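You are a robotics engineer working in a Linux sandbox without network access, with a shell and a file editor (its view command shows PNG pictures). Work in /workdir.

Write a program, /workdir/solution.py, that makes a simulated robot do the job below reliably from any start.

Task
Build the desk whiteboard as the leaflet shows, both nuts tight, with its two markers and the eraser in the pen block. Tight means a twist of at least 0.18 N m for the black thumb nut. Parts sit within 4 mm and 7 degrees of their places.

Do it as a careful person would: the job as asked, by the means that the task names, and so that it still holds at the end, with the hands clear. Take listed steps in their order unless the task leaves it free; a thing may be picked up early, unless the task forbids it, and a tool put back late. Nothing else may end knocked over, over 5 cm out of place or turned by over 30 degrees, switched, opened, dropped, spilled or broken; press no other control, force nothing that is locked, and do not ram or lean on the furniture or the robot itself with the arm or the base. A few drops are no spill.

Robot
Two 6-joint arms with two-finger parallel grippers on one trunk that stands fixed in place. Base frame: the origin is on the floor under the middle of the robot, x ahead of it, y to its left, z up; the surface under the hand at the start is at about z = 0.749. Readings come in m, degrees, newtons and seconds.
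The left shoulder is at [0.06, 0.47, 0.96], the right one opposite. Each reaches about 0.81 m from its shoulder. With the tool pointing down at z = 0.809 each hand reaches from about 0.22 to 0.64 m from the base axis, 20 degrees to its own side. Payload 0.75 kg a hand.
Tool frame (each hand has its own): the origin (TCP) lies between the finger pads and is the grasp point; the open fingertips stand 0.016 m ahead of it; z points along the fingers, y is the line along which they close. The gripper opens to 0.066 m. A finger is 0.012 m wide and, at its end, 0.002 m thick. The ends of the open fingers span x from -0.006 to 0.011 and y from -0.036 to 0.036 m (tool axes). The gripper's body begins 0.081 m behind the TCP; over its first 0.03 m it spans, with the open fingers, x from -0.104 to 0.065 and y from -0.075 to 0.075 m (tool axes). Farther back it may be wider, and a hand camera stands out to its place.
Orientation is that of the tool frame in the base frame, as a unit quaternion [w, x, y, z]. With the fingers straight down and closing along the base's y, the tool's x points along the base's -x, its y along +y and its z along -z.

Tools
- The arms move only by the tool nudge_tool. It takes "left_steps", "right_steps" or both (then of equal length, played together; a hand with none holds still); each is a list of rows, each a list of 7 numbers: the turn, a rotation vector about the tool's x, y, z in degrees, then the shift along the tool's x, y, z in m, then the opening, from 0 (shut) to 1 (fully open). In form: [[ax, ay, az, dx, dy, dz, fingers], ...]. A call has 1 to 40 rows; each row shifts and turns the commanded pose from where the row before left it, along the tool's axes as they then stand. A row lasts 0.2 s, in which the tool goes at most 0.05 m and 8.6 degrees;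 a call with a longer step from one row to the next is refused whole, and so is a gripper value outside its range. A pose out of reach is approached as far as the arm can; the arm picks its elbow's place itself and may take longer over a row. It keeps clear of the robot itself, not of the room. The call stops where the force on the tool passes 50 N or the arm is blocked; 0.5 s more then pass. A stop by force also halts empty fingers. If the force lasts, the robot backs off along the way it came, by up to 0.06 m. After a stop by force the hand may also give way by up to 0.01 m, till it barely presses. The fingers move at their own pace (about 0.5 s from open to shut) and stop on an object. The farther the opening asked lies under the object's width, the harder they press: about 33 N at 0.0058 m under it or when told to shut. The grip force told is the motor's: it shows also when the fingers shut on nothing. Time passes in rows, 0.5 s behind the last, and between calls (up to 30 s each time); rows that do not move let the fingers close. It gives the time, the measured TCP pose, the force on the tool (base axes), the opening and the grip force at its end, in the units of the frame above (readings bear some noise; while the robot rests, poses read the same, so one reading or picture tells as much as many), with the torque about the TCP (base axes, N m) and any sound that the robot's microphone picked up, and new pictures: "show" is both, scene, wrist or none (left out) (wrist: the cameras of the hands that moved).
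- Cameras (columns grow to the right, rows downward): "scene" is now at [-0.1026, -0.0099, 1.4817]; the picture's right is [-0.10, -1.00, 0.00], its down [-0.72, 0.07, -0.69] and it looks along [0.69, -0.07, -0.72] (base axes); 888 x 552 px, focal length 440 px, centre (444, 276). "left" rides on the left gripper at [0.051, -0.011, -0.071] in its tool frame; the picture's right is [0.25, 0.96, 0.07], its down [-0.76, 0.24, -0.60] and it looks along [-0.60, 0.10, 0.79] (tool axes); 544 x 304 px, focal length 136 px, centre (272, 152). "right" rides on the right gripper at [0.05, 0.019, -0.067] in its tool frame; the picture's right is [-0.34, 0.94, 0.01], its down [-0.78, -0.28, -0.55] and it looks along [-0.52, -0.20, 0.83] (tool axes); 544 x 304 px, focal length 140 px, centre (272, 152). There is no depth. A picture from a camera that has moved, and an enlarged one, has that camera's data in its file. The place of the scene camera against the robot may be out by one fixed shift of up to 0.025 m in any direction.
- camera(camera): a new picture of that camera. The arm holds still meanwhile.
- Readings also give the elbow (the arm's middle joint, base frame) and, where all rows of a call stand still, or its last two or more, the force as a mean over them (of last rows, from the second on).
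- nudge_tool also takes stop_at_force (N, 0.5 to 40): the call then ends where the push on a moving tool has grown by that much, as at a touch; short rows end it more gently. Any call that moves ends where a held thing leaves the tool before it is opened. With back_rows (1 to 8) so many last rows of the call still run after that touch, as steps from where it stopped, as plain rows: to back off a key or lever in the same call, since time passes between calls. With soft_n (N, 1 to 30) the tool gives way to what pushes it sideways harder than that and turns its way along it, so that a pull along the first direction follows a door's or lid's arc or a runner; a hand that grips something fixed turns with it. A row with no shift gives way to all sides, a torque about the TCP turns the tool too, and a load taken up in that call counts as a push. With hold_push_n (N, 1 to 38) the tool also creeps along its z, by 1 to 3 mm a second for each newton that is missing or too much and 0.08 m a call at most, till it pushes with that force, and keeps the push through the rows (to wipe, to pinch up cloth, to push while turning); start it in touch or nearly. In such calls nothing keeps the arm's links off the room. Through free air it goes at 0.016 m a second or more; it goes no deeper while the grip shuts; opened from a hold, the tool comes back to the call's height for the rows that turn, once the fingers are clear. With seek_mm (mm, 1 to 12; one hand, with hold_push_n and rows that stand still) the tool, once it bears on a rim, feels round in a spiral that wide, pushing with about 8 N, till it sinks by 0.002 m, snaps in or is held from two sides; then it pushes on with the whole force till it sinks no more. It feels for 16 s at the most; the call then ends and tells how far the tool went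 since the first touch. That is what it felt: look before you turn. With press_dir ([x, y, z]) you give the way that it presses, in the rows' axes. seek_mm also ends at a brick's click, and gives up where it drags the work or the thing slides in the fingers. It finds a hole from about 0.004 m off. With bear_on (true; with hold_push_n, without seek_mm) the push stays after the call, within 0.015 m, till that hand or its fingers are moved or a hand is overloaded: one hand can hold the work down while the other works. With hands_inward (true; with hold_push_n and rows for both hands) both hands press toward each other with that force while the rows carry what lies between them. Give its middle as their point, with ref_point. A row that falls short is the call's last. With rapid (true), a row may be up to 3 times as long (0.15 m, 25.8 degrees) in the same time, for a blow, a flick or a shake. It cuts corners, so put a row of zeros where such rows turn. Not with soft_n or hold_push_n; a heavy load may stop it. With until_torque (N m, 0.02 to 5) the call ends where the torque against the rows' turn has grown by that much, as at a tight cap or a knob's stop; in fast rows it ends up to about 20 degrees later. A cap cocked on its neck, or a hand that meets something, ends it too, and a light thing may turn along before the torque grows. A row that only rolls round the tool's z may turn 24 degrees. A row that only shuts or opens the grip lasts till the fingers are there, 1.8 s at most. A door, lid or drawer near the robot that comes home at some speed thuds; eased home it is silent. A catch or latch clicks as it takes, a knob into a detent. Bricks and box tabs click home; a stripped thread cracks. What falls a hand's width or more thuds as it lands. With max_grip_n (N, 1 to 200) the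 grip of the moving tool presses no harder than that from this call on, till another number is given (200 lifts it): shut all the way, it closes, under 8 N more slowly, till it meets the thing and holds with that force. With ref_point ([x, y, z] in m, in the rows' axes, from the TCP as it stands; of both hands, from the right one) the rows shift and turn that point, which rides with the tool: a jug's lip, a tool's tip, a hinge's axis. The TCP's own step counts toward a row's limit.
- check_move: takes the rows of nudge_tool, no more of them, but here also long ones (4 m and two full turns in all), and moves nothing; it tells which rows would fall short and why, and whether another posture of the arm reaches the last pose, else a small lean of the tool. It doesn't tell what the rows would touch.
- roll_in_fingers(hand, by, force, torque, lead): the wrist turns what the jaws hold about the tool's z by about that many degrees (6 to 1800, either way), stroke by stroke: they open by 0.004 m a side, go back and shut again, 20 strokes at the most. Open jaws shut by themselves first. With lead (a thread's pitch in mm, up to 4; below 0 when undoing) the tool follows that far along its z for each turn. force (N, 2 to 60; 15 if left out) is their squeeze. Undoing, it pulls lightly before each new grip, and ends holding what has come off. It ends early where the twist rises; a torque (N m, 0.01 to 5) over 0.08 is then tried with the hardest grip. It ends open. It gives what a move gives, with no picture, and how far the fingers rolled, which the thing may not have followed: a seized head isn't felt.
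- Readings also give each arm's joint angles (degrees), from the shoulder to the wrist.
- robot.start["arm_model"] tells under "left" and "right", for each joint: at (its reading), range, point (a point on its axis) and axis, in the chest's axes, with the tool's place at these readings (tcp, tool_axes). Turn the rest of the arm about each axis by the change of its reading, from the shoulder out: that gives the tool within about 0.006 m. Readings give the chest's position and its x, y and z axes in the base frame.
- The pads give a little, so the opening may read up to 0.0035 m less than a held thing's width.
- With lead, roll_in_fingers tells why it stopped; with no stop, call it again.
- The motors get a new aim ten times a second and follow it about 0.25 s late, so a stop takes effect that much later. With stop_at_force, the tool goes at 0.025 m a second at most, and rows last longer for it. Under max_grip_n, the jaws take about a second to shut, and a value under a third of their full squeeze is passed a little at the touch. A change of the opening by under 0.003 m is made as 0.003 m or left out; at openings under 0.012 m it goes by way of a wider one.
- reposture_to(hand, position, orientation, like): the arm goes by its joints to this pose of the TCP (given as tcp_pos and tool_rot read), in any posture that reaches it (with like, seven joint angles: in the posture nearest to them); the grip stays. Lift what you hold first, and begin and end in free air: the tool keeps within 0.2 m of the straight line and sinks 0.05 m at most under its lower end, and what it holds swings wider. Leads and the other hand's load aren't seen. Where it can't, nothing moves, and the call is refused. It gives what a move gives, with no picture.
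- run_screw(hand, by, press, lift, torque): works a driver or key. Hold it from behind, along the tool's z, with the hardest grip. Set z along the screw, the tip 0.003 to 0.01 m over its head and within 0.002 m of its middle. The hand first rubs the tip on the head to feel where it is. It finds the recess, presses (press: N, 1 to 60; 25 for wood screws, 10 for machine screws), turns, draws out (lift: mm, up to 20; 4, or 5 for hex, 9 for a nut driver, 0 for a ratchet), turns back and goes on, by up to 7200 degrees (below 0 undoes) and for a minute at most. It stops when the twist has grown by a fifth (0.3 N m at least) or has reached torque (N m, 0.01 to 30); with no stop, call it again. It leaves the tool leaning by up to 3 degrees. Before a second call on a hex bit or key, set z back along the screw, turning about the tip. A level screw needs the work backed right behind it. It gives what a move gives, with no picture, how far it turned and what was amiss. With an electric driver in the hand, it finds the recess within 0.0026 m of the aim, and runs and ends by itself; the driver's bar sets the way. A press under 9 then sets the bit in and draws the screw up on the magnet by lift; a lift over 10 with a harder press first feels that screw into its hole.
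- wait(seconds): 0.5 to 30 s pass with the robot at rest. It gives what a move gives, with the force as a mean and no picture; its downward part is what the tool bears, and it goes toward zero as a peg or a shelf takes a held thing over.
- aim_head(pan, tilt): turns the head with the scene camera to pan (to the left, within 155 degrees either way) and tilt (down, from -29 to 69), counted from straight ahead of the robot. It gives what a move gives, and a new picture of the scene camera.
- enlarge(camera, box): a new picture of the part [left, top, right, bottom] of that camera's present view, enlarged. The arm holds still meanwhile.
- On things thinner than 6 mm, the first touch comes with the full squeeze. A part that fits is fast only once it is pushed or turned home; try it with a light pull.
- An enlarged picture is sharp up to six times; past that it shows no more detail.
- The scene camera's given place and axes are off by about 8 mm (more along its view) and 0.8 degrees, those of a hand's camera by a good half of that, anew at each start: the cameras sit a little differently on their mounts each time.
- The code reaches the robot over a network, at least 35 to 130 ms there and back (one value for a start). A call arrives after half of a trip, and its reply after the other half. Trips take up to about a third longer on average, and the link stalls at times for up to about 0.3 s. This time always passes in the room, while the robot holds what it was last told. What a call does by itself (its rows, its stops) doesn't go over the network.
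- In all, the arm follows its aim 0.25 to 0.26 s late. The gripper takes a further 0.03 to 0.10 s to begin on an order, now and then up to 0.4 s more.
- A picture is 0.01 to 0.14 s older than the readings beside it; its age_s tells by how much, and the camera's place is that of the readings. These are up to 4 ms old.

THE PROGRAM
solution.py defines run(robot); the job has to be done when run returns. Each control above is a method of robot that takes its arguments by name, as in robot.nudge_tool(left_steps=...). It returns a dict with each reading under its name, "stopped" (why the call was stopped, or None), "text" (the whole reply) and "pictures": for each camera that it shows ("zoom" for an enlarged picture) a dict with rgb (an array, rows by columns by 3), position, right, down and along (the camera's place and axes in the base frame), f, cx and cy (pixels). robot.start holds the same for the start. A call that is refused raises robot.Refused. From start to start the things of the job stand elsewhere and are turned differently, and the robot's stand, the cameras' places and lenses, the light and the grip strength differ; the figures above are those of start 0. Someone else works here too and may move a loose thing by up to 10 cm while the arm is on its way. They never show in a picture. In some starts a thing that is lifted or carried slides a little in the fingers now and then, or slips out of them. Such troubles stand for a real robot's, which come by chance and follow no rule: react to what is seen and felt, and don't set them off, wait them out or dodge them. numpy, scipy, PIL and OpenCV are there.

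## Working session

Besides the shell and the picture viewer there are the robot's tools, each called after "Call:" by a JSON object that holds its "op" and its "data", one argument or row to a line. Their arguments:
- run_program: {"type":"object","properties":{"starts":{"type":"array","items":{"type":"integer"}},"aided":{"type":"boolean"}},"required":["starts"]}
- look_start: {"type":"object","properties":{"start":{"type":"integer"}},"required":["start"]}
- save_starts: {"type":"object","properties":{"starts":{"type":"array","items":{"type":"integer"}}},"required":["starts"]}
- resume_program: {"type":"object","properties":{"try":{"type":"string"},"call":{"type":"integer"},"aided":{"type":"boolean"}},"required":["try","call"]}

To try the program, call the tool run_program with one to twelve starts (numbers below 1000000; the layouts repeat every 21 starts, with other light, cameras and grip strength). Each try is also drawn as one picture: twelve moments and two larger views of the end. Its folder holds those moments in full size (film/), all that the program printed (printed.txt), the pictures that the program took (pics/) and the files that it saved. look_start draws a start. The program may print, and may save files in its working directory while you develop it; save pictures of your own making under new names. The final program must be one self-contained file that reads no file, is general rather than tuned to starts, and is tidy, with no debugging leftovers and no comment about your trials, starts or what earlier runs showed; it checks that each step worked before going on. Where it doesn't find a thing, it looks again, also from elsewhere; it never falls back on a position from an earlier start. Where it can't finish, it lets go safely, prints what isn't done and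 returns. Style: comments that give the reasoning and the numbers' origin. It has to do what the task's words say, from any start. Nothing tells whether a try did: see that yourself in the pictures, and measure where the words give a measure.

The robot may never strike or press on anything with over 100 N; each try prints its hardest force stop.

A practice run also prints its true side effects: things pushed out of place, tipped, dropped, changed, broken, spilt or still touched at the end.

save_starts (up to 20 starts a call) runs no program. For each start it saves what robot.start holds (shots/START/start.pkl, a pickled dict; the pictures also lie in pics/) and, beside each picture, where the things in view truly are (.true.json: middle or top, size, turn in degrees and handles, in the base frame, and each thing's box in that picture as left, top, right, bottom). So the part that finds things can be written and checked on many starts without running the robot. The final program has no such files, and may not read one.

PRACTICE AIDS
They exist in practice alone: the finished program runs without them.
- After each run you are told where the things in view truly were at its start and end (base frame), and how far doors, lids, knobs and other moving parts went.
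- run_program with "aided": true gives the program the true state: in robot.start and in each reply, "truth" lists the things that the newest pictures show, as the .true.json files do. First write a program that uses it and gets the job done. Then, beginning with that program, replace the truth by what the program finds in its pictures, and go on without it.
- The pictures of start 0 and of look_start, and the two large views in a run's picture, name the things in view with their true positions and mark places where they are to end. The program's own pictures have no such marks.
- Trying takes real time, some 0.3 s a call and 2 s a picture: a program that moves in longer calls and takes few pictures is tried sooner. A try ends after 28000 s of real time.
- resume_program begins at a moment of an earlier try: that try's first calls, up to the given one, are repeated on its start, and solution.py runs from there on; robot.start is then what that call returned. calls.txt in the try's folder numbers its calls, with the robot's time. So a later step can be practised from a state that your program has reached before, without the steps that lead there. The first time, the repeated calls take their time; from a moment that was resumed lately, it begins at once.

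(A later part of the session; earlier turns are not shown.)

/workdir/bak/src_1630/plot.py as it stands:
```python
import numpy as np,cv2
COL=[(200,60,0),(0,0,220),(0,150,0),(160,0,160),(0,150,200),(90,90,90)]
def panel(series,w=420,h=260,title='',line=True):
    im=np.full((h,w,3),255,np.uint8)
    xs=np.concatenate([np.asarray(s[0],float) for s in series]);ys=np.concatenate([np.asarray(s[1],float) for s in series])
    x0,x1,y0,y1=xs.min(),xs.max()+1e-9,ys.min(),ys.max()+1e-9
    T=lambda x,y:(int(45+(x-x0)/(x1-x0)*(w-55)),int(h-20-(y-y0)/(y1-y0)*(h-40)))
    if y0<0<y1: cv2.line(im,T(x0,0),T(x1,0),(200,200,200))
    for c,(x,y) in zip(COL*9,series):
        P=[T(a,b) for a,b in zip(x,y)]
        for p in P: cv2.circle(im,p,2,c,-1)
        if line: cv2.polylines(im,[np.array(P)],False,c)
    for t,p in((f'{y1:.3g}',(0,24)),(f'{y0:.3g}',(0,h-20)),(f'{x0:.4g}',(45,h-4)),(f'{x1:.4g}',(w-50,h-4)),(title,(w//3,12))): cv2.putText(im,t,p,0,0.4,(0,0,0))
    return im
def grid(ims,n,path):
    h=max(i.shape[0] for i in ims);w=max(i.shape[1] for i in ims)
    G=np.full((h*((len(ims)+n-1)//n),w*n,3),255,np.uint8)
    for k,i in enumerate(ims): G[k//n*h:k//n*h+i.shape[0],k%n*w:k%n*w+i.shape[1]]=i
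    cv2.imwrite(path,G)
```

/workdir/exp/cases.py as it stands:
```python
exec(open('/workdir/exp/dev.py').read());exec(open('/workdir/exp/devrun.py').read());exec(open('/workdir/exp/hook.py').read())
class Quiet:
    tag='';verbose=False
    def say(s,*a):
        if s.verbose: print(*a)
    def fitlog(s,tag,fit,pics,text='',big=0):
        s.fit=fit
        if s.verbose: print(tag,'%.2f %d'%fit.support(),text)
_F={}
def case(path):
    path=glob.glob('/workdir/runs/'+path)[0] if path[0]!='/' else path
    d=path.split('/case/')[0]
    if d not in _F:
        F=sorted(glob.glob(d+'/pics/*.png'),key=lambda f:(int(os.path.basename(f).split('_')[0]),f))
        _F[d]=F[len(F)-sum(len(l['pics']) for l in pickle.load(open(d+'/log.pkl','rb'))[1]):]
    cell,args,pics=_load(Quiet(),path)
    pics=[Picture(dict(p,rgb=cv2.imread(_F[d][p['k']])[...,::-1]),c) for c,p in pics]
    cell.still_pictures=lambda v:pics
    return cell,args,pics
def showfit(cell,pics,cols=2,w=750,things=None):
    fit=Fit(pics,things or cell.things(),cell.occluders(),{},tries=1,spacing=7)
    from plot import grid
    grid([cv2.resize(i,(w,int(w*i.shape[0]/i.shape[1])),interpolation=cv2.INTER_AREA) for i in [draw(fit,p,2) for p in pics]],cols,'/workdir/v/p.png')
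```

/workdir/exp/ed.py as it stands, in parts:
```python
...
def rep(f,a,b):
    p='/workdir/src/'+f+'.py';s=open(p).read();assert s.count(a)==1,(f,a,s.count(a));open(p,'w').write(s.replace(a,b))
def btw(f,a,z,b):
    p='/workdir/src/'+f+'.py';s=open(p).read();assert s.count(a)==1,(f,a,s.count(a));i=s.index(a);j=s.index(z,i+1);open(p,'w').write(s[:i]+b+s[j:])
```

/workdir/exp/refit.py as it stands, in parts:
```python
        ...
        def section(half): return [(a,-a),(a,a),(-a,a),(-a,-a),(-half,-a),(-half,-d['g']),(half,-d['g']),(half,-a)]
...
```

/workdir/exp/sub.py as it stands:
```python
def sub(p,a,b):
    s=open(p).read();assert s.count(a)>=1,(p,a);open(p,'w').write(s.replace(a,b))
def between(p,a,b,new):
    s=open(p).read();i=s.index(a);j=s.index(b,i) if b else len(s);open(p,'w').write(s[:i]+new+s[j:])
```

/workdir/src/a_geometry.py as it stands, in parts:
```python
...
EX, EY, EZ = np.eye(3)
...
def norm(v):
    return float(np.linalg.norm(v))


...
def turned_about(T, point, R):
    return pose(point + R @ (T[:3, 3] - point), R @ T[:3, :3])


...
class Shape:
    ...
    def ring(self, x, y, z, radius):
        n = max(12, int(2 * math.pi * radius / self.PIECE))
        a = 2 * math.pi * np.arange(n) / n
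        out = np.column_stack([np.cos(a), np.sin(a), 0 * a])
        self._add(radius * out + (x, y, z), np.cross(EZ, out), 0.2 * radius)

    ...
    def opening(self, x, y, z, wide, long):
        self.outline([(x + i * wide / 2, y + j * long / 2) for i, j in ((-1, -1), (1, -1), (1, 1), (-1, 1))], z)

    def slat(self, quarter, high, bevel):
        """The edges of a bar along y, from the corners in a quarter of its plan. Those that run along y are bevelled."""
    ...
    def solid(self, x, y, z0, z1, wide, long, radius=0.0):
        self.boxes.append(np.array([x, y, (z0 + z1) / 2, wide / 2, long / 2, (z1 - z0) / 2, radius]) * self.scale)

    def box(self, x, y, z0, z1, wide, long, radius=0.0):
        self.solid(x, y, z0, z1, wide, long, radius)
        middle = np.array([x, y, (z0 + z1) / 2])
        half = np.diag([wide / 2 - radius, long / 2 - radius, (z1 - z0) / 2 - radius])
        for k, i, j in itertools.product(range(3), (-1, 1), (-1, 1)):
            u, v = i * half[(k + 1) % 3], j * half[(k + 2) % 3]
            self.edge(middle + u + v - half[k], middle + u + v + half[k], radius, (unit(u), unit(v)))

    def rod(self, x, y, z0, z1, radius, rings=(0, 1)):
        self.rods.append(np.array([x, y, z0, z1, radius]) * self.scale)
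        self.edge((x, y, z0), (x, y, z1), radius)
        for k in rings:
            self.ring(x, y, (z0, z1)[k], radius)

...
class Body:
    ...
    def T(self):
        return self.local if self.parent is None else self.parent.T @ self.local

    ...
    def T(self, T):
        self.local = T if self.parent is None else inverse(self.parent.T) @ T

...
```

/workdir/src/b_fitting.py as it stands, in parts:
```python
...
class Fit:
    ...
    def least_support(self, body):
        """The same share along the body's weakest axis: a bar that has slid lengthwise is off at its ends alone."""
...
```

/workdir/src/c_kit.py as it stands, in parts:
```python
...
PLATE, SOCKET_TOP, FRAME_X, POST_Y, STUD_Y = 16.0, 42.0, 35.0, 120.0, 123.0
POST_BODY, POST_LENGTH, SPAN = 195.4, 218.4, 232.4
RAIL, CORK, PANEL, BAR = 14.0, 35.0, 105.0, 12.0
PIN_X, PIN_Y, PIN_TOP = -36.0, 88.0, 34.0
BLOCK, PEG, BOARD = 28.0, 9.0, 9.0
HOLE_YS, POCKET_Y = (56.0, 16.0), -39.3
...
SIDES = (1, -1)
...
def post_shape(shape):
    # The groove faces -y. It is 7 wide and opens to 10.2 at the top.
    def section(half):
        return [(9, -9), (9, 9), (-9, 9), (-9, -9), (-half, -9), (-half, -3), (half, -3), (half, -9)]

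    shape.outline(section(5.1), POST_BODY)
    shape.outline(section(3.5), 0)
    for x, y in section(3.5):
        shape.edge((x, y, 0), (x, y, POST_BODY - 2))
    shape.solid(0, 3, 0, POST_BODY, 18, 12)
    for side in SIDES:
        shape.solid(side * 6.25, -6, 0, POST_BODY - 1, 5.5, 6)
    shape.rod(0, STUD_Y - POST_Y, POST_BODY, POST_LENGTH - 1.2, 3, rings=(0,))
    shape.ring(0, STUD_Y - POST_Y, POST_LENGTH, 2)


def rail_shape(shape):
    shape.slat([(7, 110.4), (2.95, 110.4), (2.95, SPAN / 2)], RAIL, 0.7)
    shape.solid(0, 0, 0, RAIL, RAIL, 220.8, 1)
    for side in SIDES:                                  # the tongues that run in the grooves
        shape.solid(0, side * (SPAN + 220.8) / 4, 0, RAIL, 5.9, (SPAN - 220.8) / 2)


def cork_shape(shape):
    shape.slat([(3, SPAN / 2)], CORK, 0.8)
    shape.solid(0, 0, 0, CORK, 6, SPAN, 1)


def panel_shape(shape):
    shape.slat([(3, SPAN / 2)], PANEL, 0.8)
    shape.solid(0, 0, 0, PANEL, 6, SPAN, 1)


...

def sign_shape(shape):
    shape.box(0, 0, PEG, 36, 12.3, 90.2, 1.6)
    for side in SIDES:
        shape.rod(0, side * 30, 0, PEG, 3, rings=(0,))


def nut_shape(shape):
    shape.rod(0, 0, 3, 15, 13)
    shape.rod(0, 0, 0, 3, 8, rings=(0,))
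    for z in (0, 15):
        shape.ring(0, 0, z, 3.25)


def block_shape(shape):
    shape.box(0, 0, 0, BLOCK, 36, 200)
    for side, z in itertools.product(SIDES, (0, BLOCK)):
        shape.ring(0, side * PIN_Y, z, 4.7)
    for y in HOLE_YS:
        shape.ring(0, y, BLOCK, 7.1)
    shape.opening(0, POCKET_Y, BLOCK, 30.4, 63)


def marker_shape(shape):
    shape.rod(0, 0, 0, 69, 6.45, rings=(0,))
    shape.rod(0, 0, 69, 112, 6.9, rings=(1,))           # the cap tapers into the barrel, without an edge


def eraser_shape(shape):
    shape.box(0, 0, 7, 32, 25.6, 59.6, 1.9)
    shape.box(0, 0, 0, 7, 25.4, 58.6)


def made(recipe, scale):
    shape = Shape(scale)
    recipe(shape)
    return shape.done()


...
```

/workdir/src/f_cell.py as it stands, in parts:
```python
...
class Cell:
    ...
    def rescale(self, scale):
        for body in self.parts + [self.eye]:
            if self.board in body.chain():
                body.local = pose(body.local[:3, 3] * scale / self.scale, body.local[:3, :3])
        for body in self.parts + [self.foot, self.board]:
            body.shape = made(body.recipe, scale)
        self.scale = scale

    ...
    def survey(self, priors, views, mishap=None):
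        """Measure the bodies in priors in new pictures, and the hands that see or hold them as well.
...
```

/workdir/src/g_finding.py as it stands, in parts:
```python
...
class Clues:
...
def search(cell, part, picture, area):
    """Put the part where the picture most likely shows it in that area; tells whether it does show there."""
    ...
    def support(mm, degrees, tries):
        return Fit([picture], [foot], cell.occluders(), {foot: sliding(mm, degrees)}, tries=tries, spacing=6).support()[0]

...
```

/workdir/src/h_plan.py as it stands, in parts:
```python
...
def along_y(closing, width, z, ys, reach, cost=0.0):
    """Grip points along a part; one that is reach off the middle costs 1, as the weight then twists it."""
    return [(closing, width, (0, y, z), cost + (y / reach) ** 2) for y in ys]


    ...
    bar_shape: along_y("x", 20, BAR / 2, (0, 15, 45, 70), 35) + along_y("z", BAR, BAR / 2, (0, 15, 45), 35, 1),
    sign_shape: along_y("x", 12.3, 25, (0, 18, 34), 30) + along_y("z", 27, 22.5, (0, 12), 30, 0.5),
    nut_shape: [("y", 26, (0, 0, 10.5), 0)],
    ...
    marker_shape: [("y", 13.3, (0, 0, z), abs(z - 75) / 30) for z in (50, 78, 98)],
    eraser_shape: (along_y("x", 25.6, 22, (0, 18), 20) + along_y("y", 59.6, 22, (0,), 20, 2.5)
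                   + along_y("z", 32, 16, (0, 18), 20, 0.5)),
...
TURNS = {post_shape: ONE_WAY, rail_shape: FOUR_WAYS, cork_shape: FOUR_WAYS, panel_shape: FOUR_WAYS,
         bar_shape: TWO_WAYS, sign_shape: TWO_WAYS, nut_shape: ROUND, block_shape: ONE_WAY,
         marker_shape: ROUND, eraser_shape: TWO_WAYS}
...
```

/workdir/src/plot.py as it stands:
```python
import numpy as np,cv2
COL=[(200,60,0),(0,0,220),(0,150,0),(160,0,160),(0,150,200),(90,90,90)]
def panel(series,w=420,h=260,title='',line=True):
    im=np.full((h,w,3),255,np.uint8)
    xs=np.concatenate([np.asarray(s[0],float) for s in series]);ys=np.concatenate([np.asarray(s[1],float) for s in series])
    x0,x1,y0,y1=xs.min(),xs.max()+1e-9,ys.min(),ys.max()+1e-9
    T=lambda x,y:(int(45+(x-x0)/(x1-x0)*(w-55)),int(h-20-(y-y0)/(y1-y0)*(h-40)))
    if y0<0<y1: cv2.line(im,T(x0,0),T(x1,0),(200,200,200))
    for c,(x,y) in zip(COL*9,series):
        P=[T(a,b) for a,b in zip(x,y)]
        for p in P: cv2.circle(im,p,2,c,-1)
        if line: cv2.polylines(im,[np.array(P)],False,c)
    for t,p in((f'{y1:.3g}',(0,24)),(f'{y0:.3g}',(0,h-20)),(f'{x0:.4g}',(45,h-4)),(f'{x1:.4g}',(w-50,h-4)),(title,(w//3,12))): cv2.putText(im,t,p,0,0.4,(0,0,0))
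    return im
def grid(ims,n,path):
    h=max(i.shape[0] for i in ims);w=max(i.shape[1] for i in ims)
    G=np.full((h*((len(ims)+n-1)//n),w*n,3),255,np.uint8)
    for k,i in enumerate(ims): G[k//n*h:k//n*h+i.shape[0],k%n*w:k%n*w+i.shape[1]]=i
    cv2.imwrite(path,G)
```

View /workdir/v/p.png

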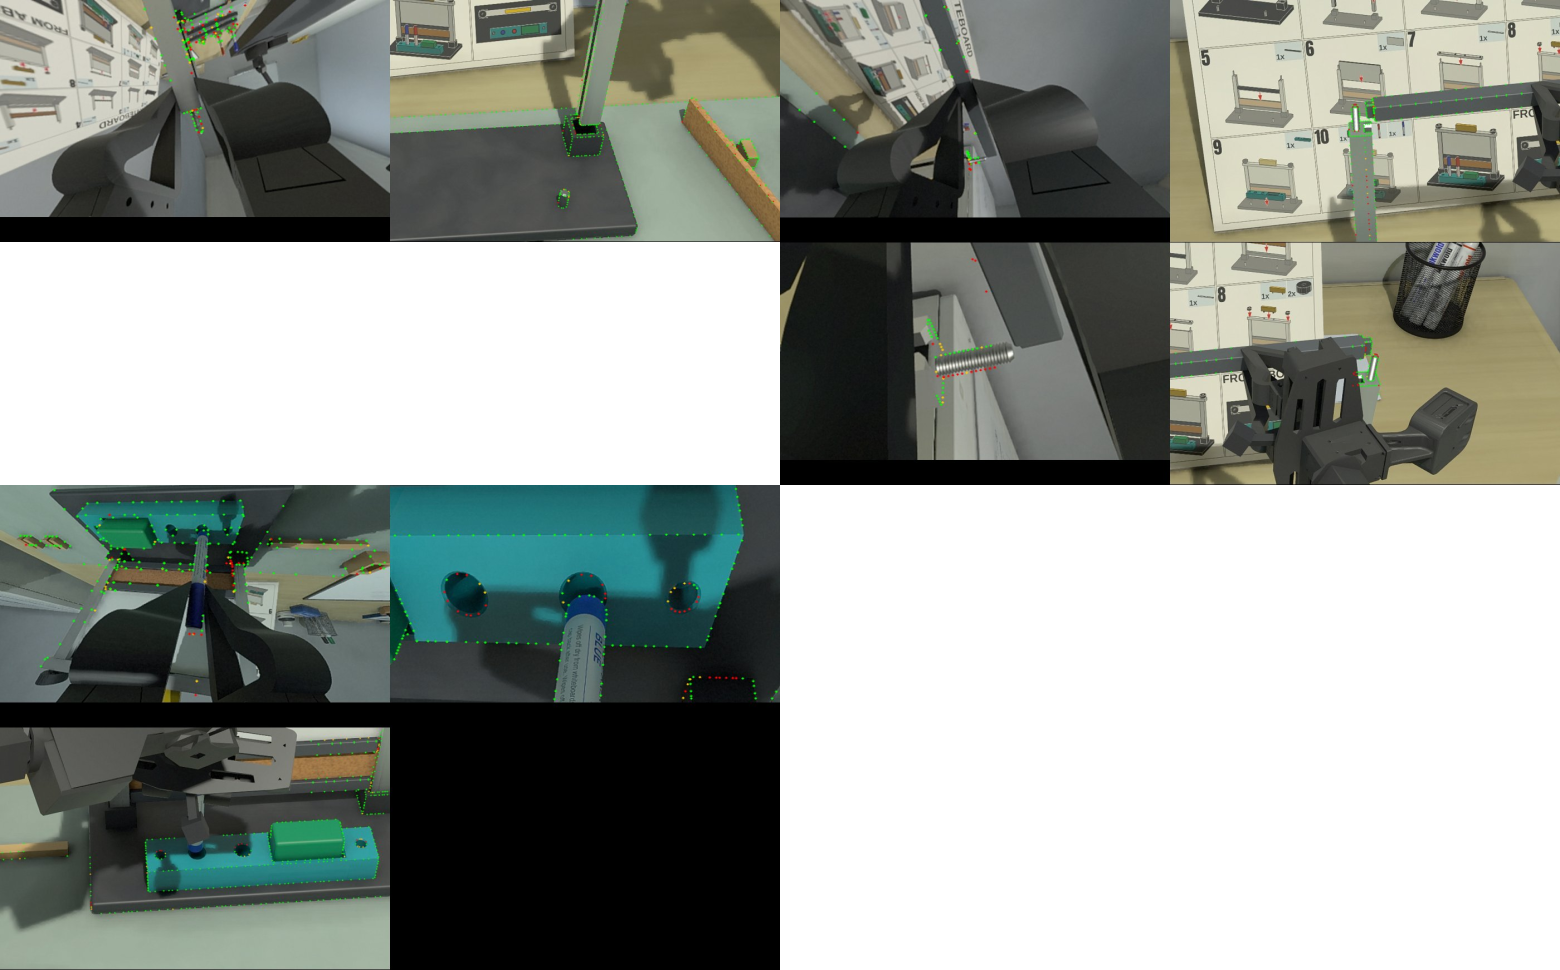

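```bash
cd /workdir && python3 - <<'EOF'
exec(open('/workdir/exp/ed.py').read())
btw('c_kit','def sign_shape','def made','''def sign_shape(shape):
    shape.box(0, 0, PEG, 36, 12, 90.1, 1.1)
    for side in SIDES:
        shape.rod(0, side * 30, 0.8, PEG, 3, rings=(0,))


def nut_shape(shape):
    shape.rod(0, 0, 4.6, 14.5, 13.1, rings=(0,))
    shape.rod(0, 0, 0.5, 4.6, 8.6, rings=(0,))
    shape.ring(0, 0, 15, 12.55)                         # its faces end in chamfers of 0.5
    for z in (0, 15):
        shape.ring(0, 0, z, 3.25)


def block_shape(shape):
    shape.box(0, 0, 0, BLOCK, 36, 200)
    for side, z in itertools.product(SIDES, (0, BLOCK)):
        shape.ring(0, side * PIN_Y, z, 5.45)
    for y in HOLE_YS:
        shape.ring(0, y, BLOCK, 7.8)
    shape.opening(0, POCKET_Y, BLOCK, 30.6, 63)


def marker_shape(shape):
    shape.rod(0, 0, 0.8, 74.3, 6.55, rings=(0,))
    shape.rod(0, 0, 74.3, 111.1, 6.95)
    shape.ring(0, 0, 9.9, 6.55)                         # where its label begins


def eraser_shape(shape):
    shape.box(0, 0, 7, 31.7, 26, 59.9, 2.2)
    shape.box(0, 0, 0, 6.4, 25.9, 59.9)


''')
rep('c_kit','BLOCK, PEG, BOARD = 28.0, 9.0, 9.0','BLOCK, PEG, BOARD = 28.0, 10.0, 9.0')
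rep('c_kit','''    shape.slat([(7, 110.4), (2.95, 110.4), (2.95, SPAN / 2)], RAIL, 0.7)
    shape.solid(0, 0, 0, RAIL, RAIL, 220.8, 1)''','''    shape.slat([(7, 110), (3, 110), (3, SPAN / 2)], RAIL, 0.55)
    shape.solid(0, 0, 0, RAIL, RAIL, 220, 1)''')
rep('c_kit','side * (SPAN + 220.8) / 4, 0, RAIL, 5.9, (SPAN - 220.8) / 2)','side * (SPAN + 220) / 4, 0, RAIL, 6, (SPAN - 220) / 2)')
rep('c_kit','CORK, 0.8)','CORK, 0.9)');rep('c_kit','PANEL, 0.8)','PANEL, 0.95)')
rep('c_kit','0, CORK, 6, SPAN, 1)','0, CORK, 6, SPAN, 1.2)');rep('c_kit','0, PANEL, 6, SPAN, 1)','0, PANEL, 6, SPAN, 1.2)')
rep('c_kit','POST_BODY, POST_LENGTH, SPAN = 195.4, 218.4, 232.4','POST_BODY, POST_LENGTH, SPAN = 195.0, 218.8, 232.4')
rep('c_kit','It is 7 wide and opens to 10.2 at the top','It is 7 wide and opens to 10.8 at the top');rep('c_kit','section(5.1)','section(5.4)')
rep('c_kit','POST_LENGTH - 1.2, 3, rings','POST_LENGTH - 1.2, 2.9, rings')
rep('h_plan','along_y("x", 12.3, 25, (0, 18, 34), 30) + along_y("z", 27, 22.5,','along_y("x", 12, 25, (0, 18, 34), 30) + along_y("z", 26, 23,')
rep('h_plan','along_y("x", 25.6, 22,','along_y("x", 26, 22,');rep('h_plan','along_y("y", 59.6,','along_y("y", 60,')
EOF
cat exp/ed.py; sed -n 985,1050p runs/033_start93/out.txt | sed 's/ w[0-9]* c[0-9]*\]/]/' | grep -v mates| cut -c1-170
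```

```text
exec(open('/workdir/exp/sub.py').read())
import re
def rep(f,a,b):
    p='/workdir/src/'+f+'.py';s=open(p).read();assert s.count(a)==1,(f,a,s.count(a));open(p,'w').write(s.replace(a,b))
def btw(f,a,z,b):
    p='/workdir/src/'+f+'.py';s=open(p).read();assert s.count(a)==1,(f,a,s.count(a));i=s.index(a);j=s.index(z,i+1);open(p,'w').write(s[:i]+b+s[j:])
[1396 t2075]     moved [ 0.53  0.71 -0.26  0.33 -0.34  0.01] least 0.74
[1397 t2077]     near err [ 0.46  1.06  0.69  0.4   0.31 -0.22] F [ 0. -2.  4.] M [0.23 0.09 0.12] gap 28.1
[1398 t2079]     at err [-0.58  0.92  0.89  0.26  0.12 -0.07] F [-1. -3.  4.] M [0.19 0.09 0.17] gap 28.1
[1399 t2080]     shut on 13.2 err [-0.05  0.92  0.47  0.23 -0.01 -0.32] F [ 1. -6.  6.] M [0.24 0.22 0.15] gap 12.4
[1400 t2082]     lifted err [ 1.23 -0.28 -1.22  0.44 -0.11  0.04] F [ 2.  0. -7.] M [-0.21 -0.11 -0.14] gap 12.4
[1403 t2084]     usual 0.75 36 rare 0.83 36 merit 95.5 98.1 [ 3.55 -0.62 -2.26  0.08  1.37 -0.05]
[1403 t2084]   fit survey held sup 0.83 418 blue marker 0.75 36 trim[ 0.54  0.87 -0.24  0.32 -0.31  0.24]
[1403 t2084]     slid [-0.28  0.79 -0.5   0.52  0.26 -0.15] least 0.64
[1403 t2084]   build left 1.0 end [0. 0.] [-58.  41.  61.  26.  59. -57.]
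[1408 t2090]     usual 0.71 44 rare 0.88 43 merit 205.8 210.9 [ 0.19 -0.48 -5.4   0.37  2.43 -0.09]
[1408 t2090]   fit survey hover sup 0.74 1047 blue marker 0.88 43 block 0.80 467 trim[-0.96 -0.61 -0.93  0.39 -0.34  0.05]
[1408 t2090]     slid [-1.27 -0.18 -3.85  0.06  1.07 -0.01] least 0.47
[1409 t2092]     near err [-0.14  0.53 -0.93  0.31  0.26  0.  ] F [ 2. -2.  4.] M [0.17 0.18 0.1 ] gap 12.4 h 32.8 keys [-0.44  1.03  0.  ]
[1413 t2094]     usual 0.86 47 rare 0.86 47 merit 201.8 202.0 [-0.01  0.01 -0.03 -0.09 -0.26  0.  ]
[1413 t2094]   fit survey near sup 0.77 855 blue marker 0.86 47 block 0.79 451 trim[-0.64 -0.07 -0.91  0.39 -0.38  0.09]
[1413 t2094]     slid [ 0.   -0.03 -0.04 -0.06  0.02  0.02] least 0.45
[1414 t2096]     arrive [ 0.36  0.01  1.09  0.22 -0.4  -0.07] bias [-0.02  0.22 -0.34  0.13  0.42  0.21]
[1415 t2098]     arrive [-0.61 -0.08 -0.27  0.04  0.28 -0.  ] bias [-0.01  0.23 -0.38  0.01  0.49  0.3 ]
[1416 t2100]     arrive [-1.45  0.34 -2.98  0.21  0.04  0.02] bias [-0.06  0.27 -0.25  0.09  0.43  0.17]
[1417 t2102]     arrive [ 0.98  1.25  1.17  0.31 -0.13 -0.15] bias [-0.03  0.23 -0.25  0.13  0.51  0.3 ]
[1418 t2104]     arrive [ 0.17 -0.99  0.34 -0.18  0.13 -0.07] bias [-0.02  0.26 -0.35  0.03  0.51  0.38]
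[1418 t2104]     entry err [ 0.17 -0.99  0.34 -0.18  0.13 -0.07] F [ 1. -3.  4.] M [0.2  0.27 0.13] gap 12.4 h 27.1 keys [-0.12 -1.25  0.  ]
[1419 t2106]     to 14 err [ 1.83 -3.14 12.93 -0.27 -1.07 -0.9 ] F [-0. -1. 14.] M [0.57 0.35 0.15] gap 12.4 h 26.8 keys [ 3.12 -3.95  0.  ]
[1420 t2110]     wiggle err [ 0.3  -0.76 -0.33 -0.17  0.    0.06] F [ 10. -17.  -5.] M [-0.12  0.06 -0.03] gap 12.4 h 22.4 keys [ 0.21 -1.03  0.  ]
[1425 t2112]     usual 0.81 34 rare 0.91 35 merit 209.9 212.0 [ 3.5  -0.18  3.19  0.18  1.06 -0.07]
[1425 t2112]   fit survey inside sup 0.78 859 blue marker 0.81 34 block 0.82 453 trim[-0.45  0.06 -0.72  0.34 -0.41  0.11]
[1425 t2112]     slid [ 0.4   0.02 -0.55 -0.76  1.87  0.25] least 0.30
[1429 t2114]     crept
[1433 t2116]     usual 0.83 36 rare 0.91 36 merit 207.6 209.6 [ 2.85 -0.12  3.33  0.18  0.68 -0.06]
[1433 t2116]   fit survey inside sup 0.77 856 blue marker 0.83 36 block 0.82 450 trim[-0.23  0.2  -0.79  0.28 -0.4   0.17]
[1433 t2116]     slid [ 0.56 -0.06 -0.38 -0.76  2.01  0.25] least 0.30
Setback: the blue marker is not to be made out in the fingers
[1433 t2116] SETBACK the blue marker is not to be made out in the fingers measure_load:2397 < aim_at_seat:2428 < enter:2459 < lower:2502 < insert:2529 < bring:2647 < buil
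[1444 t2128]     foot [ 0.01 -0.03  0.01] [0.85 0.12 0.06] 0.80
[1444 t2128]   build left 0.9 end [0. 0.] [-56.  36.  72.  23.  45. -43.]
[1449 t2139]     usual 0.88 63 rare 0.87 65 merit 204.9 205.1 [-0.12  0.41  3.13 -0.45 -2.    0.13]
[1449 t2139]   fit survey hover sup 0.74 1016 blue marker 0.88 63 block 0.79 447 trim[-0.9  -0.53 -0.85  0.36 -0.36  0.1 ]
[1449 t2139]     slid [ 0.34 -0.04  1.4   0.23 -0.59 -0.12] least 0.56
[1450 t2141]     near err [-0.46 -0.1  -1.62  0.54  0.05  0.03] F [ 1. -2.  4.] M [0.18 0.21 0.08] gap 12.4 h 32.1 keys [-0.47  0.77  0.  ]
[1454 t2143]     usual 0.84 68 rare 0.87 71 merit 193.2 194.9 [-0.11  0.36  2.99 -0.47 -2.17  0.1 ]
[1454 t2143]   fit survey near sup 0.75 899 blue marker 0.84 68 block 0.79 443 trim[-0.29 -0.13 -0.79  0.35 -0.43  0.13]
[1454 t2143]     slid [-0.08 -0.03  0.06 -0.03  0.05  0.01] least 0.42
[1455 t2145]     arrive [ 1.66 -1.06  0.47 -0.08  0.04  0.  ] bias [-0.12  0.39 -0.6   0.17  0.5  -0.02]
[1456 t2147]     arrive [ 0.8   1.85  0.81  0.35  0.05 -0.04] bias [-0.07  0.34 -0.6   0.13  0.63  0.13]
[1457 t2149]     arrive [-1.14 -0.41  0.31  0.11  0.15  0.04] bias [-0.11  0.34 -0.65  0.09  0.75  0.14]
[1458 t2151]     arrive [-1.6  -0.2  -1.35 -0.18 -0.    0.  ] bias [-0.16  0.3  -0.47  0.16  0.58 -0.03]
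[1459 t2152]     arrive [-0.31  0.16 -0.79 -0.1  -0.1  -0.04] bias [-0.17  0.28 -0.35  0.24  0.45 -0.11]
[1459 t2152]     entry err [-0.31  0.16 -0.79 -0.1  -0.1  -0.04] F [-1.  2.  5.] M [0.22 0.1  0.06] gap 12.4 h 26.0 keys [-0.16  0.02  0.  ]
[1460 t2154]     to 14 err [-1.51  0.16 -0.54 -0.1   0.01 -0.21] F [ 2. -4.  4.] M [0.13 0.19 0.12] gap 12.4 h 13.2 keys [-1.53  0.14  0.  ]
[1464 t2156]     usual 0.85 47 rare 0.89 43 merit 190.0 187.2 [ 2.23 -0.13  2.29  0.18  0.96 -0.09]
[1464 t2156]   fit survey inside sup 0.77 831 blue marker 0.85 47 block 0.81 432 trim[-0.11  0.23 -0.77  0.34 -0.38  0.11]
[1464 t2156]     slid [ 0.1   0.1   0.14  0.02 -0.33 -0.01] least 0.40
[1464 t2156]     inside? err [-1.64  0.2  -0.63 -0.09 -0.02 -0.2 ] F [ 2. -3.  3.] M [0.15 0.15 0.12] gap 12.4 h 12.6 keys [-1.37  0.5  -0.  ]
[1465 t2158]     to 0 err [-0.95 -0.27  2.96 -0.04 -0.21 -0.36] F [-2.  2.  7.] M [0.32 0.24 0.09] gap 12.4 h 3.0 keys [-0.67 -0.29 -0.  ]
[1467 t2160]     pressed err [-0.01 -1.36 10.76 -0.28 -0.64 -0.61] F [-3.  2. 14.] M [0.57 0.45 0.1 ] gap 12.4 h 2.8 keys [ 0.8  -1.92  0.  ]
[1469 t2163]     open err [-2.28  1.01 -0.25  0.21 -0.04 -0.31] F [  9. -12.  -4.] M [0.1  0.09 0.06] gap 21.4
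[1472 t2169]     foot [-0.34 -0.08  0.02] [0.51 0.04 0.08] 0.90
[1475 t2171]   fit survey seated sup 0.81 1635 blue marker 0.92 88 block 0.82 502
[1475 t2171]     evident 0.92 0.82 colour 1.00
[1475 t2171]   seated [-0.21  0.29 -0.08  0.66 -0.31  0.  ] h -0.1 sup 0 least 1.00
[1475 t2171] ===== red marker
```

```bash
cd /workdir && cat exp/dev.py | head -5; cat > exp/chain.py <<'EOF'
exec(open('/workdir/exp/cases.py').read())
import sys,re
kinds=sys.argv[1].split(',');verbose=len(sys.argv)>3
for run in sys.argv[2].split(','):
  prev=None;row=[]
  for l in open(glob.glob('/workdir/runs/0[23]*start%s/out.txt'%run)[0]):
    if row and ('pressed' in l or '=====' in l or 'SETBACK' in l):
        print(run,' '.join(row),'|',re.search(r'h [-\d.]+',l)[0] if 'pressed' in l else '');row=[]
    m=re.match(r'\[(\d+) .*fit survey (\w+) sup \S+ \S+ (blue |red )?(\w+) ',l)
    if not m or m[4] not in kinds or m[2] in ('seated','nut','splay'): continue
    try: cell,args,pics=case('0[23]*start%s/case/%04d*'%(run,int(m[1])))
    except Exception: continue
    cell.rescale(cell.scale);p=list(args[0])[0];old=p.local
    if m[2]=='take': prev=None;continue
    if prev and prev[0]==p.parent.name:
        t=[turned_about(np.eye(4),p.shape.middle*EZ,R) for R in TURNS[p.recipe]]
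        p.local=min((prev[1]@x for x in t),key=lambda L:np.abs(L-old)[:3,:3].sum())
    said=[];cell.robot.say=lambda *a:said.append(a)
    b=p.local;fit=cell.survey(args[0],None,args[1]);prev=p.parent.name,p.local
    d=(p.T-p.parent.T@old)[:3,3]
    mer=[float(x) for x in said[0][1].split()[1:]]
    if not row: row=[m[1],p.name]
    row.append('%s s%.2f/%.2f r%+.0f@%.0f'%(m[2][:2],fit.support(p)[0],fit.least_support(p),mer[1]-mer[0],norm(said[0][2][:3])))
    if m[2]=='inside': row.append('d%s'%np.round(d,1))
EOF
export OMP_NUM_THREADS=1; python3 exp/chain.py nut,marker,sign,eraser 93,87,109 > /tmp/a.txt 2>&1 & python3 exp/chain.py nut,marker,sign,eraser 98,103,90 > /tmp/b.txt 2>&1; wait; cat /tmp/a.txt /tmp/b.txt | cut -c1-330
```

```text
import sys,glob,json,pickle,time,os
sys.path.insert(0,'/workdir/src');sys.path.insert(0,'/workdir/exp')
from plot import panel,grid
for _f in sorted(glob.glob('/workdir/src/[a-k]_*.py')): exec(compile(open(_f).read(),_f,'exec'))
np.set_printoptions(precision=2,suppress=True,linewidth=200)
93 107 nut he s0.90/0.81 r+1@0 ho s0.86/0.80 r-0@0 ne s0.91/0.85 r-0@0 in s0.86/0.81 r+0@0 d[ 1.6 -2.7  3. ] | h -2.0
93 769 sign he s0.93/0.85 r-0@0 | 
93 794 sign he s0.97/0.84 r+27@10 ov s0.93/0.86 r-0@0 he s0.93/0.83 r+0@0 ho s0.88/0.82 r-0@0 ne s0.86/0.79 r+1@0 in s0.90/0.83 r+0@0 d[-0.3 -0.  -0.4] | h 0.5
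93 869 sign he s0.92/0.86 r-0@0 ho s0.91/0.87 r+0@0 ne s0.85/0.77 r+1@0 in s0.88/0.71 r+1@0 d[-0.2 -1.  -0.7] | h 0.3
93 923 nut he s0.88/0.79 r+1@0 ho s0.89/0.79 r+0@0 ne s0.89/0.80 r+0@0 in s0.90/0.81 r+0@0 d[-1.9  3.1  1.7] in s0.88/0.79 r+0@0 d[-2.1  3.3  1.9] in s0.90/0.81 r+0@0 d[-1.9  3.   1.6] in s0.88/0.79 r-0@0 d[-2.5  4.1  2.4] in s0.90/0.81 r+0@0 d[-2.1  3.4  1.9] ne s0.90/0.81 r-0@0 in s0.91/0.82 r+0@0 d[-2.5  4.3  2.3] in s0.90/0.
93 1139 nut he s0.94/0.85 r-0@0 ho s0.77/0.73 r-3@0 ne s0.77/0.73 r+0@0 in s0.82/0.77 r+0@0 d[-0.1  0.1  0.4] | h -0.7
93 1349 eraser he s0.80/0.76 r+0@0 ho s0.78/0.57 r+10@2 ne s0.76/0.63 r+1@1 in s0.91/0.82 r+0@0 d[-1.8 -0.4  0.9] | h 0.2
93 1403 blue marker he s0.85/0.71 r+1@2 ho s0.91/0.75 r+1@0 ne s0.92/0.70 r-1@0 in s0.87/0.57 r+1@1 d[-0.9  1.5 -3.4] in s0.92/0.56 r+1@0 d[ 1.3 -0.  -3.6] | 
93 1449 blue marker ho s0.95/0.78 r+0@0 ne s0.94/0.78 r+0@0 in s0.92/0.61 r+0@0 d[ 1.1 -0.3 -2.6] | h 2.8
93 1499 red marker he s0.90/0.84 r-0@0 ho s0.96/0.81 r+0@0 ne s0.93/0.83 r+0@0 in s0.97/0.61 r-0@0 d[ 0.8 -0.1 -1.7] | h 2.0
87 109 nut he s0.75/0.64 r+2@1 ho s0.82/0.72 r+1@0 ne s0.75/0.68 r+0@0 in s0.75/0.66 r+0@0 d[0.  0.6 2.4] | h -2.0
87 775 sign he s0.92/0.81 r+0@0 he s0.93/0.75 r-2@0 ov s0.89/0.81 r+0@0 he s0.84/0.77 r-2@0 ho s0.89/0.80 r-0@0 ne s0.89/0.79 r-1@0 in s0.87/0.80 r+0@0 d[-0.2  0.1 -0.2] | h -0.5
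87 844 nut he s0.90/0.80 r+0@0 ho s0.89/0.81 r-0@0 ne s0.91/0.83 r+0@0 in s0.88/0.81 r+0@0 d[-1.   1.4  0.9] | h -0.8
87 1044 nut he s0.63/0.53 r+1@0 ho s0.74/0.60 r-0@0 ne s0.72/0.58 r+0@0 in s0.75/0.58 r-2@0 d[ 0.2  0.4 -0. ] | h 1.8
87 1318 eraser he s0.78/0.69 r+0@0 ho s0.83/0.77 r-2@0 ne s0.75/0.71 r-3@2 in s0.93/0.76 r+0@0 d[-0.5  0.5 -0.9] | h -0.3
87 1378 blue marker he s0.91/0.70 r-0@0 ho s0.89/0.62 r+0@0 ne s0.90/0.61 r-0@0 in s0.92/0.63 r+0@0 d[-0.2  0.1  0.6] | h 0.1
87 1436 red marker he s0.91/0.85 r-1@0 ho s0.88/0.62 r-0@0 ne s0.83/0.55 r+0@0 ne s0.83/0.56 r+0@0 ne s0.82/0.56 r-0@0 ne s0.88/0.61 r+0@0 ne s0.90/0.64 r+0@0 ne s0.88/0.65 r+0@0 | 
87 1516 red marker ho s0.83/0.56 r+1@1 ne s0.80/0.51 r+1@1 ne s0.85/0.63 r-0@0 ne s0.81/0.54 r+0@1 ne s0.85/0.59 r+0@0 ne s0.85/0.57 r+0@0 ne s0.85/0.58 r+0@0 | 
87 1576 red marker ho s0.94/0.69 r+0@0 ne s0.94/0.69 r+0@0 in s0.95/0.69 r+0@0 d[ 2.4 -3.1  0.1] | h 0.0
87 1624 red marker he s0.93/0.80 r+0@0 ho s0.94/0.74 r+0@0 ne s0.91/0.72 r+0@0 in s0.89/0.65 r+0@0 d[-0.7 -0.2  0.2] | h 0.3
109 604 sign he s0.96/0.84 r+1@0 ho s0.89/0.84 r-0@0 ne s0.93/0.88 r+1@0 in s0.91/0.84 r+0@0 d[-0.4  0.2 -0.3] | h 0.2
109 661 nut he s0.66/0.61 r+1@1 ho s0.67/0.56 r-1@0 ne s0.68/0.55 r+0@0 in s0.75/0.64 r+1@0 d[0.  0.3 0.9] | h 0.0
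109 791 nut he s0.89/0.68 r+0@0 ho s0.80/0.69 r+0@0 ne s0.80/0.68 r+1@0 in s0.78/0.69 r+0@0 d[ 0.1 -0.2 -0. ] | h 0.2
109 1080 eraser he s0.82/0.68 r-0@0 ho s0.82/0.75 r-0@0 ne s0.79/0.76 r+12@3 in s0.82/0.64 r+2@0 d[0.6 0.2 0.6] | h -0.1
109 1135 blue marker he s0.95/0.82 r+0@0 ho s0.92/0.75 r+0@0 ne s0.92/0.75 r+0@0 in s0.93/0.69 r+0@0 d[-1.3 -0.3  0.5] | h -0.2
109 1191 red marker he s0.94/0.85 r+0@0 ho s0.87/0.62 r+0@0 ne s0.87/0.60 r-0@0 in s0.90/0.65 r+0@0 d[-0.3 -1.9  0.3] | h 0.0
98 106 nut he s0.89/0.70 r-4@1 he s0.90/0.69 r+0@0 ho s0.76/0.58 r+0@0 ne s0.63/0.53 r+0@0 in s0.63/0.55 r+0@0 d[ 0.3  0.1 -0. ] | 
98 796 sign he s0.93/0.83 r+0@0 he s0.98/0.82 r+8@4 he s0.97/0.82 r+0@0 ov s0.88/0.83 r-0@0 he s0.78/0.70 r-0@1 he s0.93/0.86 r+0@0 ov s0.94/0.91 r-0@0 he s0.87/0.80 r-0@0 ho s0.88/0.79 r-0@0 ne s0.84/0.77 r+1@0 in s0.81/0.67 r+0@0 d[-0.1 -0.3 -0.2] | h -0.3
98 896 nut he s0.71/0.42 r+1@1 ho s0.77/0.62 r+0@0 ne s0.79/0.59 r-1@0 in s0.76/0.60 r-0@0 d[-0.8  0.9  0.1] | h -0.5
98 1093 nut he s0.92/0.80 r+0@0 ho s0.86/0.79 r-0@0 ne s0.85/0.79 r+0@0 in s0.86/0.79 r-0@0 d[-4.6 -1.   2.5] in s0.86/0.79 r+0@0 d[-4.6 -1.1  2.5] in s0.86/0.79 r-0@0 d[-4.6 -1.1  2.5] in s0.85/0.78 r+0@0 d[-4.6 -1.1  2.5] in s0.84/0.78 r+0@0 d[-4.8 -1.2  2.6] ne s0.84/0.78 r-0@0 in s0.86/0.80 r+0@0 d[-4.6 -1.1  2.5] in s0.86/0
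98 1222 nut ho s0.86/0.79 r+0@0 ne s0.86/0.79 r-0@0 in s0.87/0.80 r+0@0 d[-4.2 -2.1  2.5] | h 3.6
103 828 sign he s0.86/0.77 r+0@0 ho s0.84/0.78 r+0@0 ne s0.87/0.80 r+1@0 in s0.82/0.72 r+1@0 d[-2.3  0.1  0. ] | h -0.7
103 883 nut he s0.90/0.81 r+0@0 ho s0.79/0.69 r+1@0 ne s0.72/0.62 r+1@0 in s0.77/0.64 r-0@0 d[-3.7 -0.7  2.2] | h -2.3
103 930 nut he s0.63/0.44 r+0@2 ho s0.77/0.57 r+0@0 ne s0.78/0.55 r+1@0 in s0.76/0.48 r+1@0 d[-2.5 -0.3 -0.6] | h -0.1
103 1218 nut he s0.91/0.81 r+0@0 ho s0.91/0.81 r+0@0 ne s0.89/0.81 r-0@0 in s0.90/0.82 r+0@0 d[-4.6  0.9  2.5] | h 3.8
103 1429 eraser he s0.89/0.77 r+6@6 ho s0.77/0.56 r+9@1 ne s0.82/0.56 r+7@1 in s0.86/0.42 r-0@0 d[-0.4 -1.  -1.1] in s0.80/0.61 r+11@4 d[ 3.2 -0.9  1.3] | h -1.8
103 1499 blue marker he s0.88/0.82 r+0@0 ho s0.91/0.77 r+0@0 ne s0.90/0.76 r-0@0 in s0.93/0.70 r+0@0 d[-1.6  0.4  0.5] | h -0.9
103 1558 red marker he s0.80/0.70 r+1@0 he s0.78/0.71 r+0@0 ov s0.79/0.74 r+0@0 he s0.86/0.74 r+0@0 ho s0.81/0.65 r+0@0 ne s0.76/0.64 r+0@0 in s0.76/0.61 r+1@2 d[ 1.  -0.1 -0.6] | h 0.9
90 737 sign he s0.87/0.82 r+1@0 he s0.92/0.82 r+0@0 ov s0.91/0.83 r+0@0 he s0.83/0.78 r-1@0 ho s0.89/0.84 r+0@0 ne s0.90/0.82 r+4@0 in s0.87/0.77 r+2@0 d[-0.   0.1 -0.1] | h -0.5
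90 827 nut he s0.86/0.76 r-0@0 ho s0.86/0.82 r+0@0 ne s0.84/0.73 r+0@0 in s0.90/0.85 r+0@0 d[ 0.6 -0.4 -0.4] | h -2.2
90 952 nut he s0.75/0.58 r+2@1 ho s0.78/0.64 r+0@0 ne s0.74/0.64 r+0@0 in s0.82/0.66 r-0@0 d[ 0.1 -0.5  2.2] in s0.74/0.63 r+0@0 d[ 0.2 -0.4  2.2] | h -1.1
```

```bash
cd /workdir; grep -n -i -B2 "refus" runs/033_start93/calls.txt | cut -c1-330 | head; grep -c reposture runs/033_start93/calls.txt; cat exp/devrun.py | head -120; sed -n 555,575p runs/033_start93/out.txt | cut -c1-200
```

```text
12

import pickle,time,os,json,sys,traceback,glob
np.set_printoptions(precision=2,suppress=True,linewidth=200)
def draw(fit,pic,k=1,gamma=0.7):
    im=np.clip(255*(pic.rgb[...,::-1]/255.)**gamma,0,255).astype(np.uint8);im=cv2.resize(im,None,fx=k,fy=k,interpolation=cv2.INTER_CUBIC)
    for p in (fit.probes if fit else []):
        if p.picture is pic:
            for uv,a in zip(p.uv,p.agreement()):
                cv2.circle(im,tuple(int(x) for x in np.rint(((uv+.5)*k-.5)*8)),8,(0,255,0) if a>.5 else (0,200,255) if a>.2 else (0,0,255),-1,cv2.LINE_AA,3)
    return im
def tw(A,B): return twist_between(A,B)*[1,1,1,1/DEG,1/DEG,1/DEG]
class Logged:
    def __init__(s,robot):
        s._r=robot;s.start=robot.start;s.Refused=robot.Refused;s.log=[];s.tag='';s.extra={};s.out=open('out.txt','w');s.t=0;s.truth=[];s.t0=time.time();s.base=0;s.cell=None
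        os.makedirs('fit',exist_ok=True)
    def say(s,*a):
        print('[%d t%.0f w%.0f c%.0f]'%(s.base+len(s.log),s.t,time.time()-s.t0,time.process_time()),*a,file=s.out);s.out.flush()
    def fitlog(s,tag,fit,pics,text='',big=False):
        if fit: s.say('  fit',tag,'sup %.2f %d'%fit.support(),text)
        if big: return cv2.imwrite('fit/%04d_%s.jpg'%(s.base+len(s.log),tag),draw(fit,pics[0]))
        ims=[draw(fit,p) for p in pics];ims=[cv2.resize(i,(700,int(700*i.shape[0]/i.shape[1])),interpolation=cv2.INTER_AREA if i.shape[1]>700 else cv2.INTER_CUBIC) for i in ims]
        G=np.zeros((436*((len(ims)+1)//2),1400 if len(ims)>1 else 700,3),np.uint8)
        for k,i in enumerate(ims): G[k//2*436:k//2*436+min(436,i.shape[0]),k%2*700:k%2*700+700]=i[:436]
        cv2.imwrite('fit/%04d_%s.jpg'%(s.base+len(s.log),tag.replace(' ','_')),G,[cv2.IMWRITE_JPEG_QUALITY,85])
    def __getattr__(s,name):
        f=getattr(s._r,name)
        def call(**k):
            t0=time.time();r=f(**k);s.t=r.get('t',s.t);s.last=r
            s.log.append(dict(n=s.base+len(s.log)+1,name=name,tag=s.tag,args=k,extra=dict(s.extra),r={a:b for a,b in r.items() if a!='pictures'},dt=time.time()-t0,pics={c:{a:b for a,b in p.items() if a!='rgb'} for c,p in r.get('pictures',{}).items()}))
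            if r.get('truth'): s.truth=r['truth']
            odd=[l for l in r['text'].split('\n') if l and not l.startswith(('t:','left_','right_','chest','head pan','left joints','right joints','taken')) and 'of its own' not in l]
            if odd: s.say('  !!',name,odd)
            return r
        return call
    def save(s): pickle.dump(({a:({c:{x:y for x,y in p.items() if x!='rgb'} for c,p in b.items()} if a=='pictures' else b) for a,b in s.start.items()},s.log),open('log.pkl','wb'))
    def checkpoint(s,cell,tag):
        class P(pickle.Pickler):
            def persistent_id(_,o):
                if o is s: return 'robot'
                n=getattr(o,'__name__',None) if callable(o) else None
                if isinstance(n,str) and globals().get(n) is o and getattr(o,'__module__',None)==Body.__module__: return n
        P(open('state_%s_%d.pkl'%(tag.replace(' ','_'),s.base+len(s.log)),'wb')).dump(cell);s.save()
    def restore(s,path):
        class U(pickle.Unpickler):
            def persistent_load(_,n): return s if n=='robot' else globals()[n]
        s.base=int(path.split('_')[-1][:-4]);return U(open(path,'rb')).load()
KIND={'grooved post':'post','cross rail':'rail','cork strip':'cork','white panel':'panel','top bar':'bar','yellow sign':'sign','pen block':'block','slim blue marker':'marker','slim red marker':'marker','green eraser':'eraser','black thumb nut':'nut'}
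def true_pose(t):
    return pose([t['centre'][0]*1e3,t['centre'][1]*1e3,t['foot_top_z'][0]*1e3],rz((t['yaw']+(-90 if 'post' in t['name'] else 90))*DEG))
def cheat(cell,T):
    f=[t for t in T if 'foot' in t['name']][0];sc=[t for t in T if 'framing' in t['name']][0]['size'][0]/.76
    E=cell.eye.T;cell.rescale(sc);cell.board.T=true_pose(f);cell.eye.T=E
    for t in T:
        if t['name'] in KIND and t['tilt']<2:
            k=KIND[t['name']];p=Part(t['name'].replace('slim ','') if k=='marker' else k,globals()[k+'_shape'],sc,cell.board);p.T=true_pose(t);p.found=True;cell.parts.append(p)
MERITS=[];real_run=globals().get('run')
def run(robot):
    R=Logged(robot);g=globals();g['print']=lambda *a,**k:(__builtins__['print'] if isinstance(__builtins__,dict) else __builtins__.print)(*a,**{'file':R.out,**k})
    try: main(R)
    except Exception as e: R.say('CRASH',repr(e),' < '.join('%s:%d'%(f.name,f.lineno) for f in traceback.extract_tb(e.__traceback__)[::-1]))
    R.say('END');R.save()
def resume(R,pattern,only=None):
    b=R.restore(glob.glob('/workdir/runs/'+pattern)[0])
    if not b.done: b.persist(b.clear_the_back)
    for name in [n for n in STEPS if n not in b.done][:only]:
        R.say('=====',name);b.persist(lambda:b.step(name));R.checkpoint(b,name)
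[764 t982 w1615 c116]     at err [-0.17  0.07  1.21  0.05  0.12  0.28] F [-7. -1.  7.] M [-0.11  0.24 -0.01] gap 26.9
[765 t983 w1618 c116]     shut on 12.2 err [-0.04  0.07  1.21  0.06  0.1   0.28] F [-6. -0.  4.] M [ 0.08 -0.23  0.  ] gap 10.8
[766 t985 w1621 c116]     lifted err [-1.27  0.16 -0.89 -0.11  0.24 -0.22] F [  6.   0. -10.] M [ 0.11 -0.25 -0.03] gap 10.8
[769 t987 w1624 c116]     usual 0.89 64 rare 0.89 64 merit 84.5 84.6 [ 0.04 -0.04  0.09 -0.01  0.07  0.1 ]
[769 t987 w1624 c116]   fit survey held sup 0.86 556 sign 0.89 64 trim[-0.81  0.23 -0.21 -0.23  0.39 -0.11]
[769 t987 w1624 c116]     slid [-0.04  0.02  0.31 -0.09 -0.38 -0.16] least 0.78
[769 t987 w1624 c116]   build right 1.3 end [0. 0.] [ 29.  43.  39.  41.  79. -67.]
Setback: it found no way there; nothing moved
[770 t991 w1631 c116] SETBACK it found no way there; nothing moved _answer:54 < call:68 < call:2925 < call:3005 < command:1013 < travel:1090 < go:1402 < bring:2639 < build_in:2758 < step:2777 < <lambd
[781 t998 w1643 c117]     foot [-0.02 -0.01 -0.  ] [0.76 0.08 0.1 ] 0.76
[781 t998 w1644 c117]   build right 1.3 end [0. 0.] [ 29.  43.  39.  41.  79. -67.]
Setback: it found no way there; nothing moved
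[782 t1004 w1650 c117] SETBACK it found no way there; nothing moved _answer:54 < call:68 < call:2925 < call:3005 < command:1013 < travel:1090 < go:1402 < bring:2639 < step:2779 < <lambda>:2886 < persi
[785 t1007 w1654 c117]     spot [-58.48 237.4    0.  ] 8.8
[785 t1007 w1654 c117]   aside sign 8.8 [  0.     0.     1.   -58.48 237.4    0.  ]
[785 t1007 w1654 c117]   build right inf end [0. 0.] [0. 0. 0. 0. 0. 0.]
[785 t1007 w1654 c117]   hand over [ 0.   41.82 33.89] z [-0.   -0.5  -0.87] y [-1.  0.  0.] [[59.0, 23.0, 62.0, -28.0, 40.0, -17.0], [-38.0, 4.0, 76.0, -17.0, 56.0, -92.0]]
[791 t1014 w1664 c117]     crept
[794 t1015 w1667 c117]     usual 0.49 61 rare 0.96 64 merit 8.1 32.4 [ 8.29  0.49  4.93 -0.41  2.56  1.26]
[794 t1015 w1667 c117]   fit survey held sup 0.86 153 sign 0.96 64 trim[ 1.71 -2.41  1.62  0.1  -0.2  -0.16]
[794 t1015 w1667 c117]     slid [ 7.77 -0.22  5.75 -0.17  3.96  0.03] least 0.81
```

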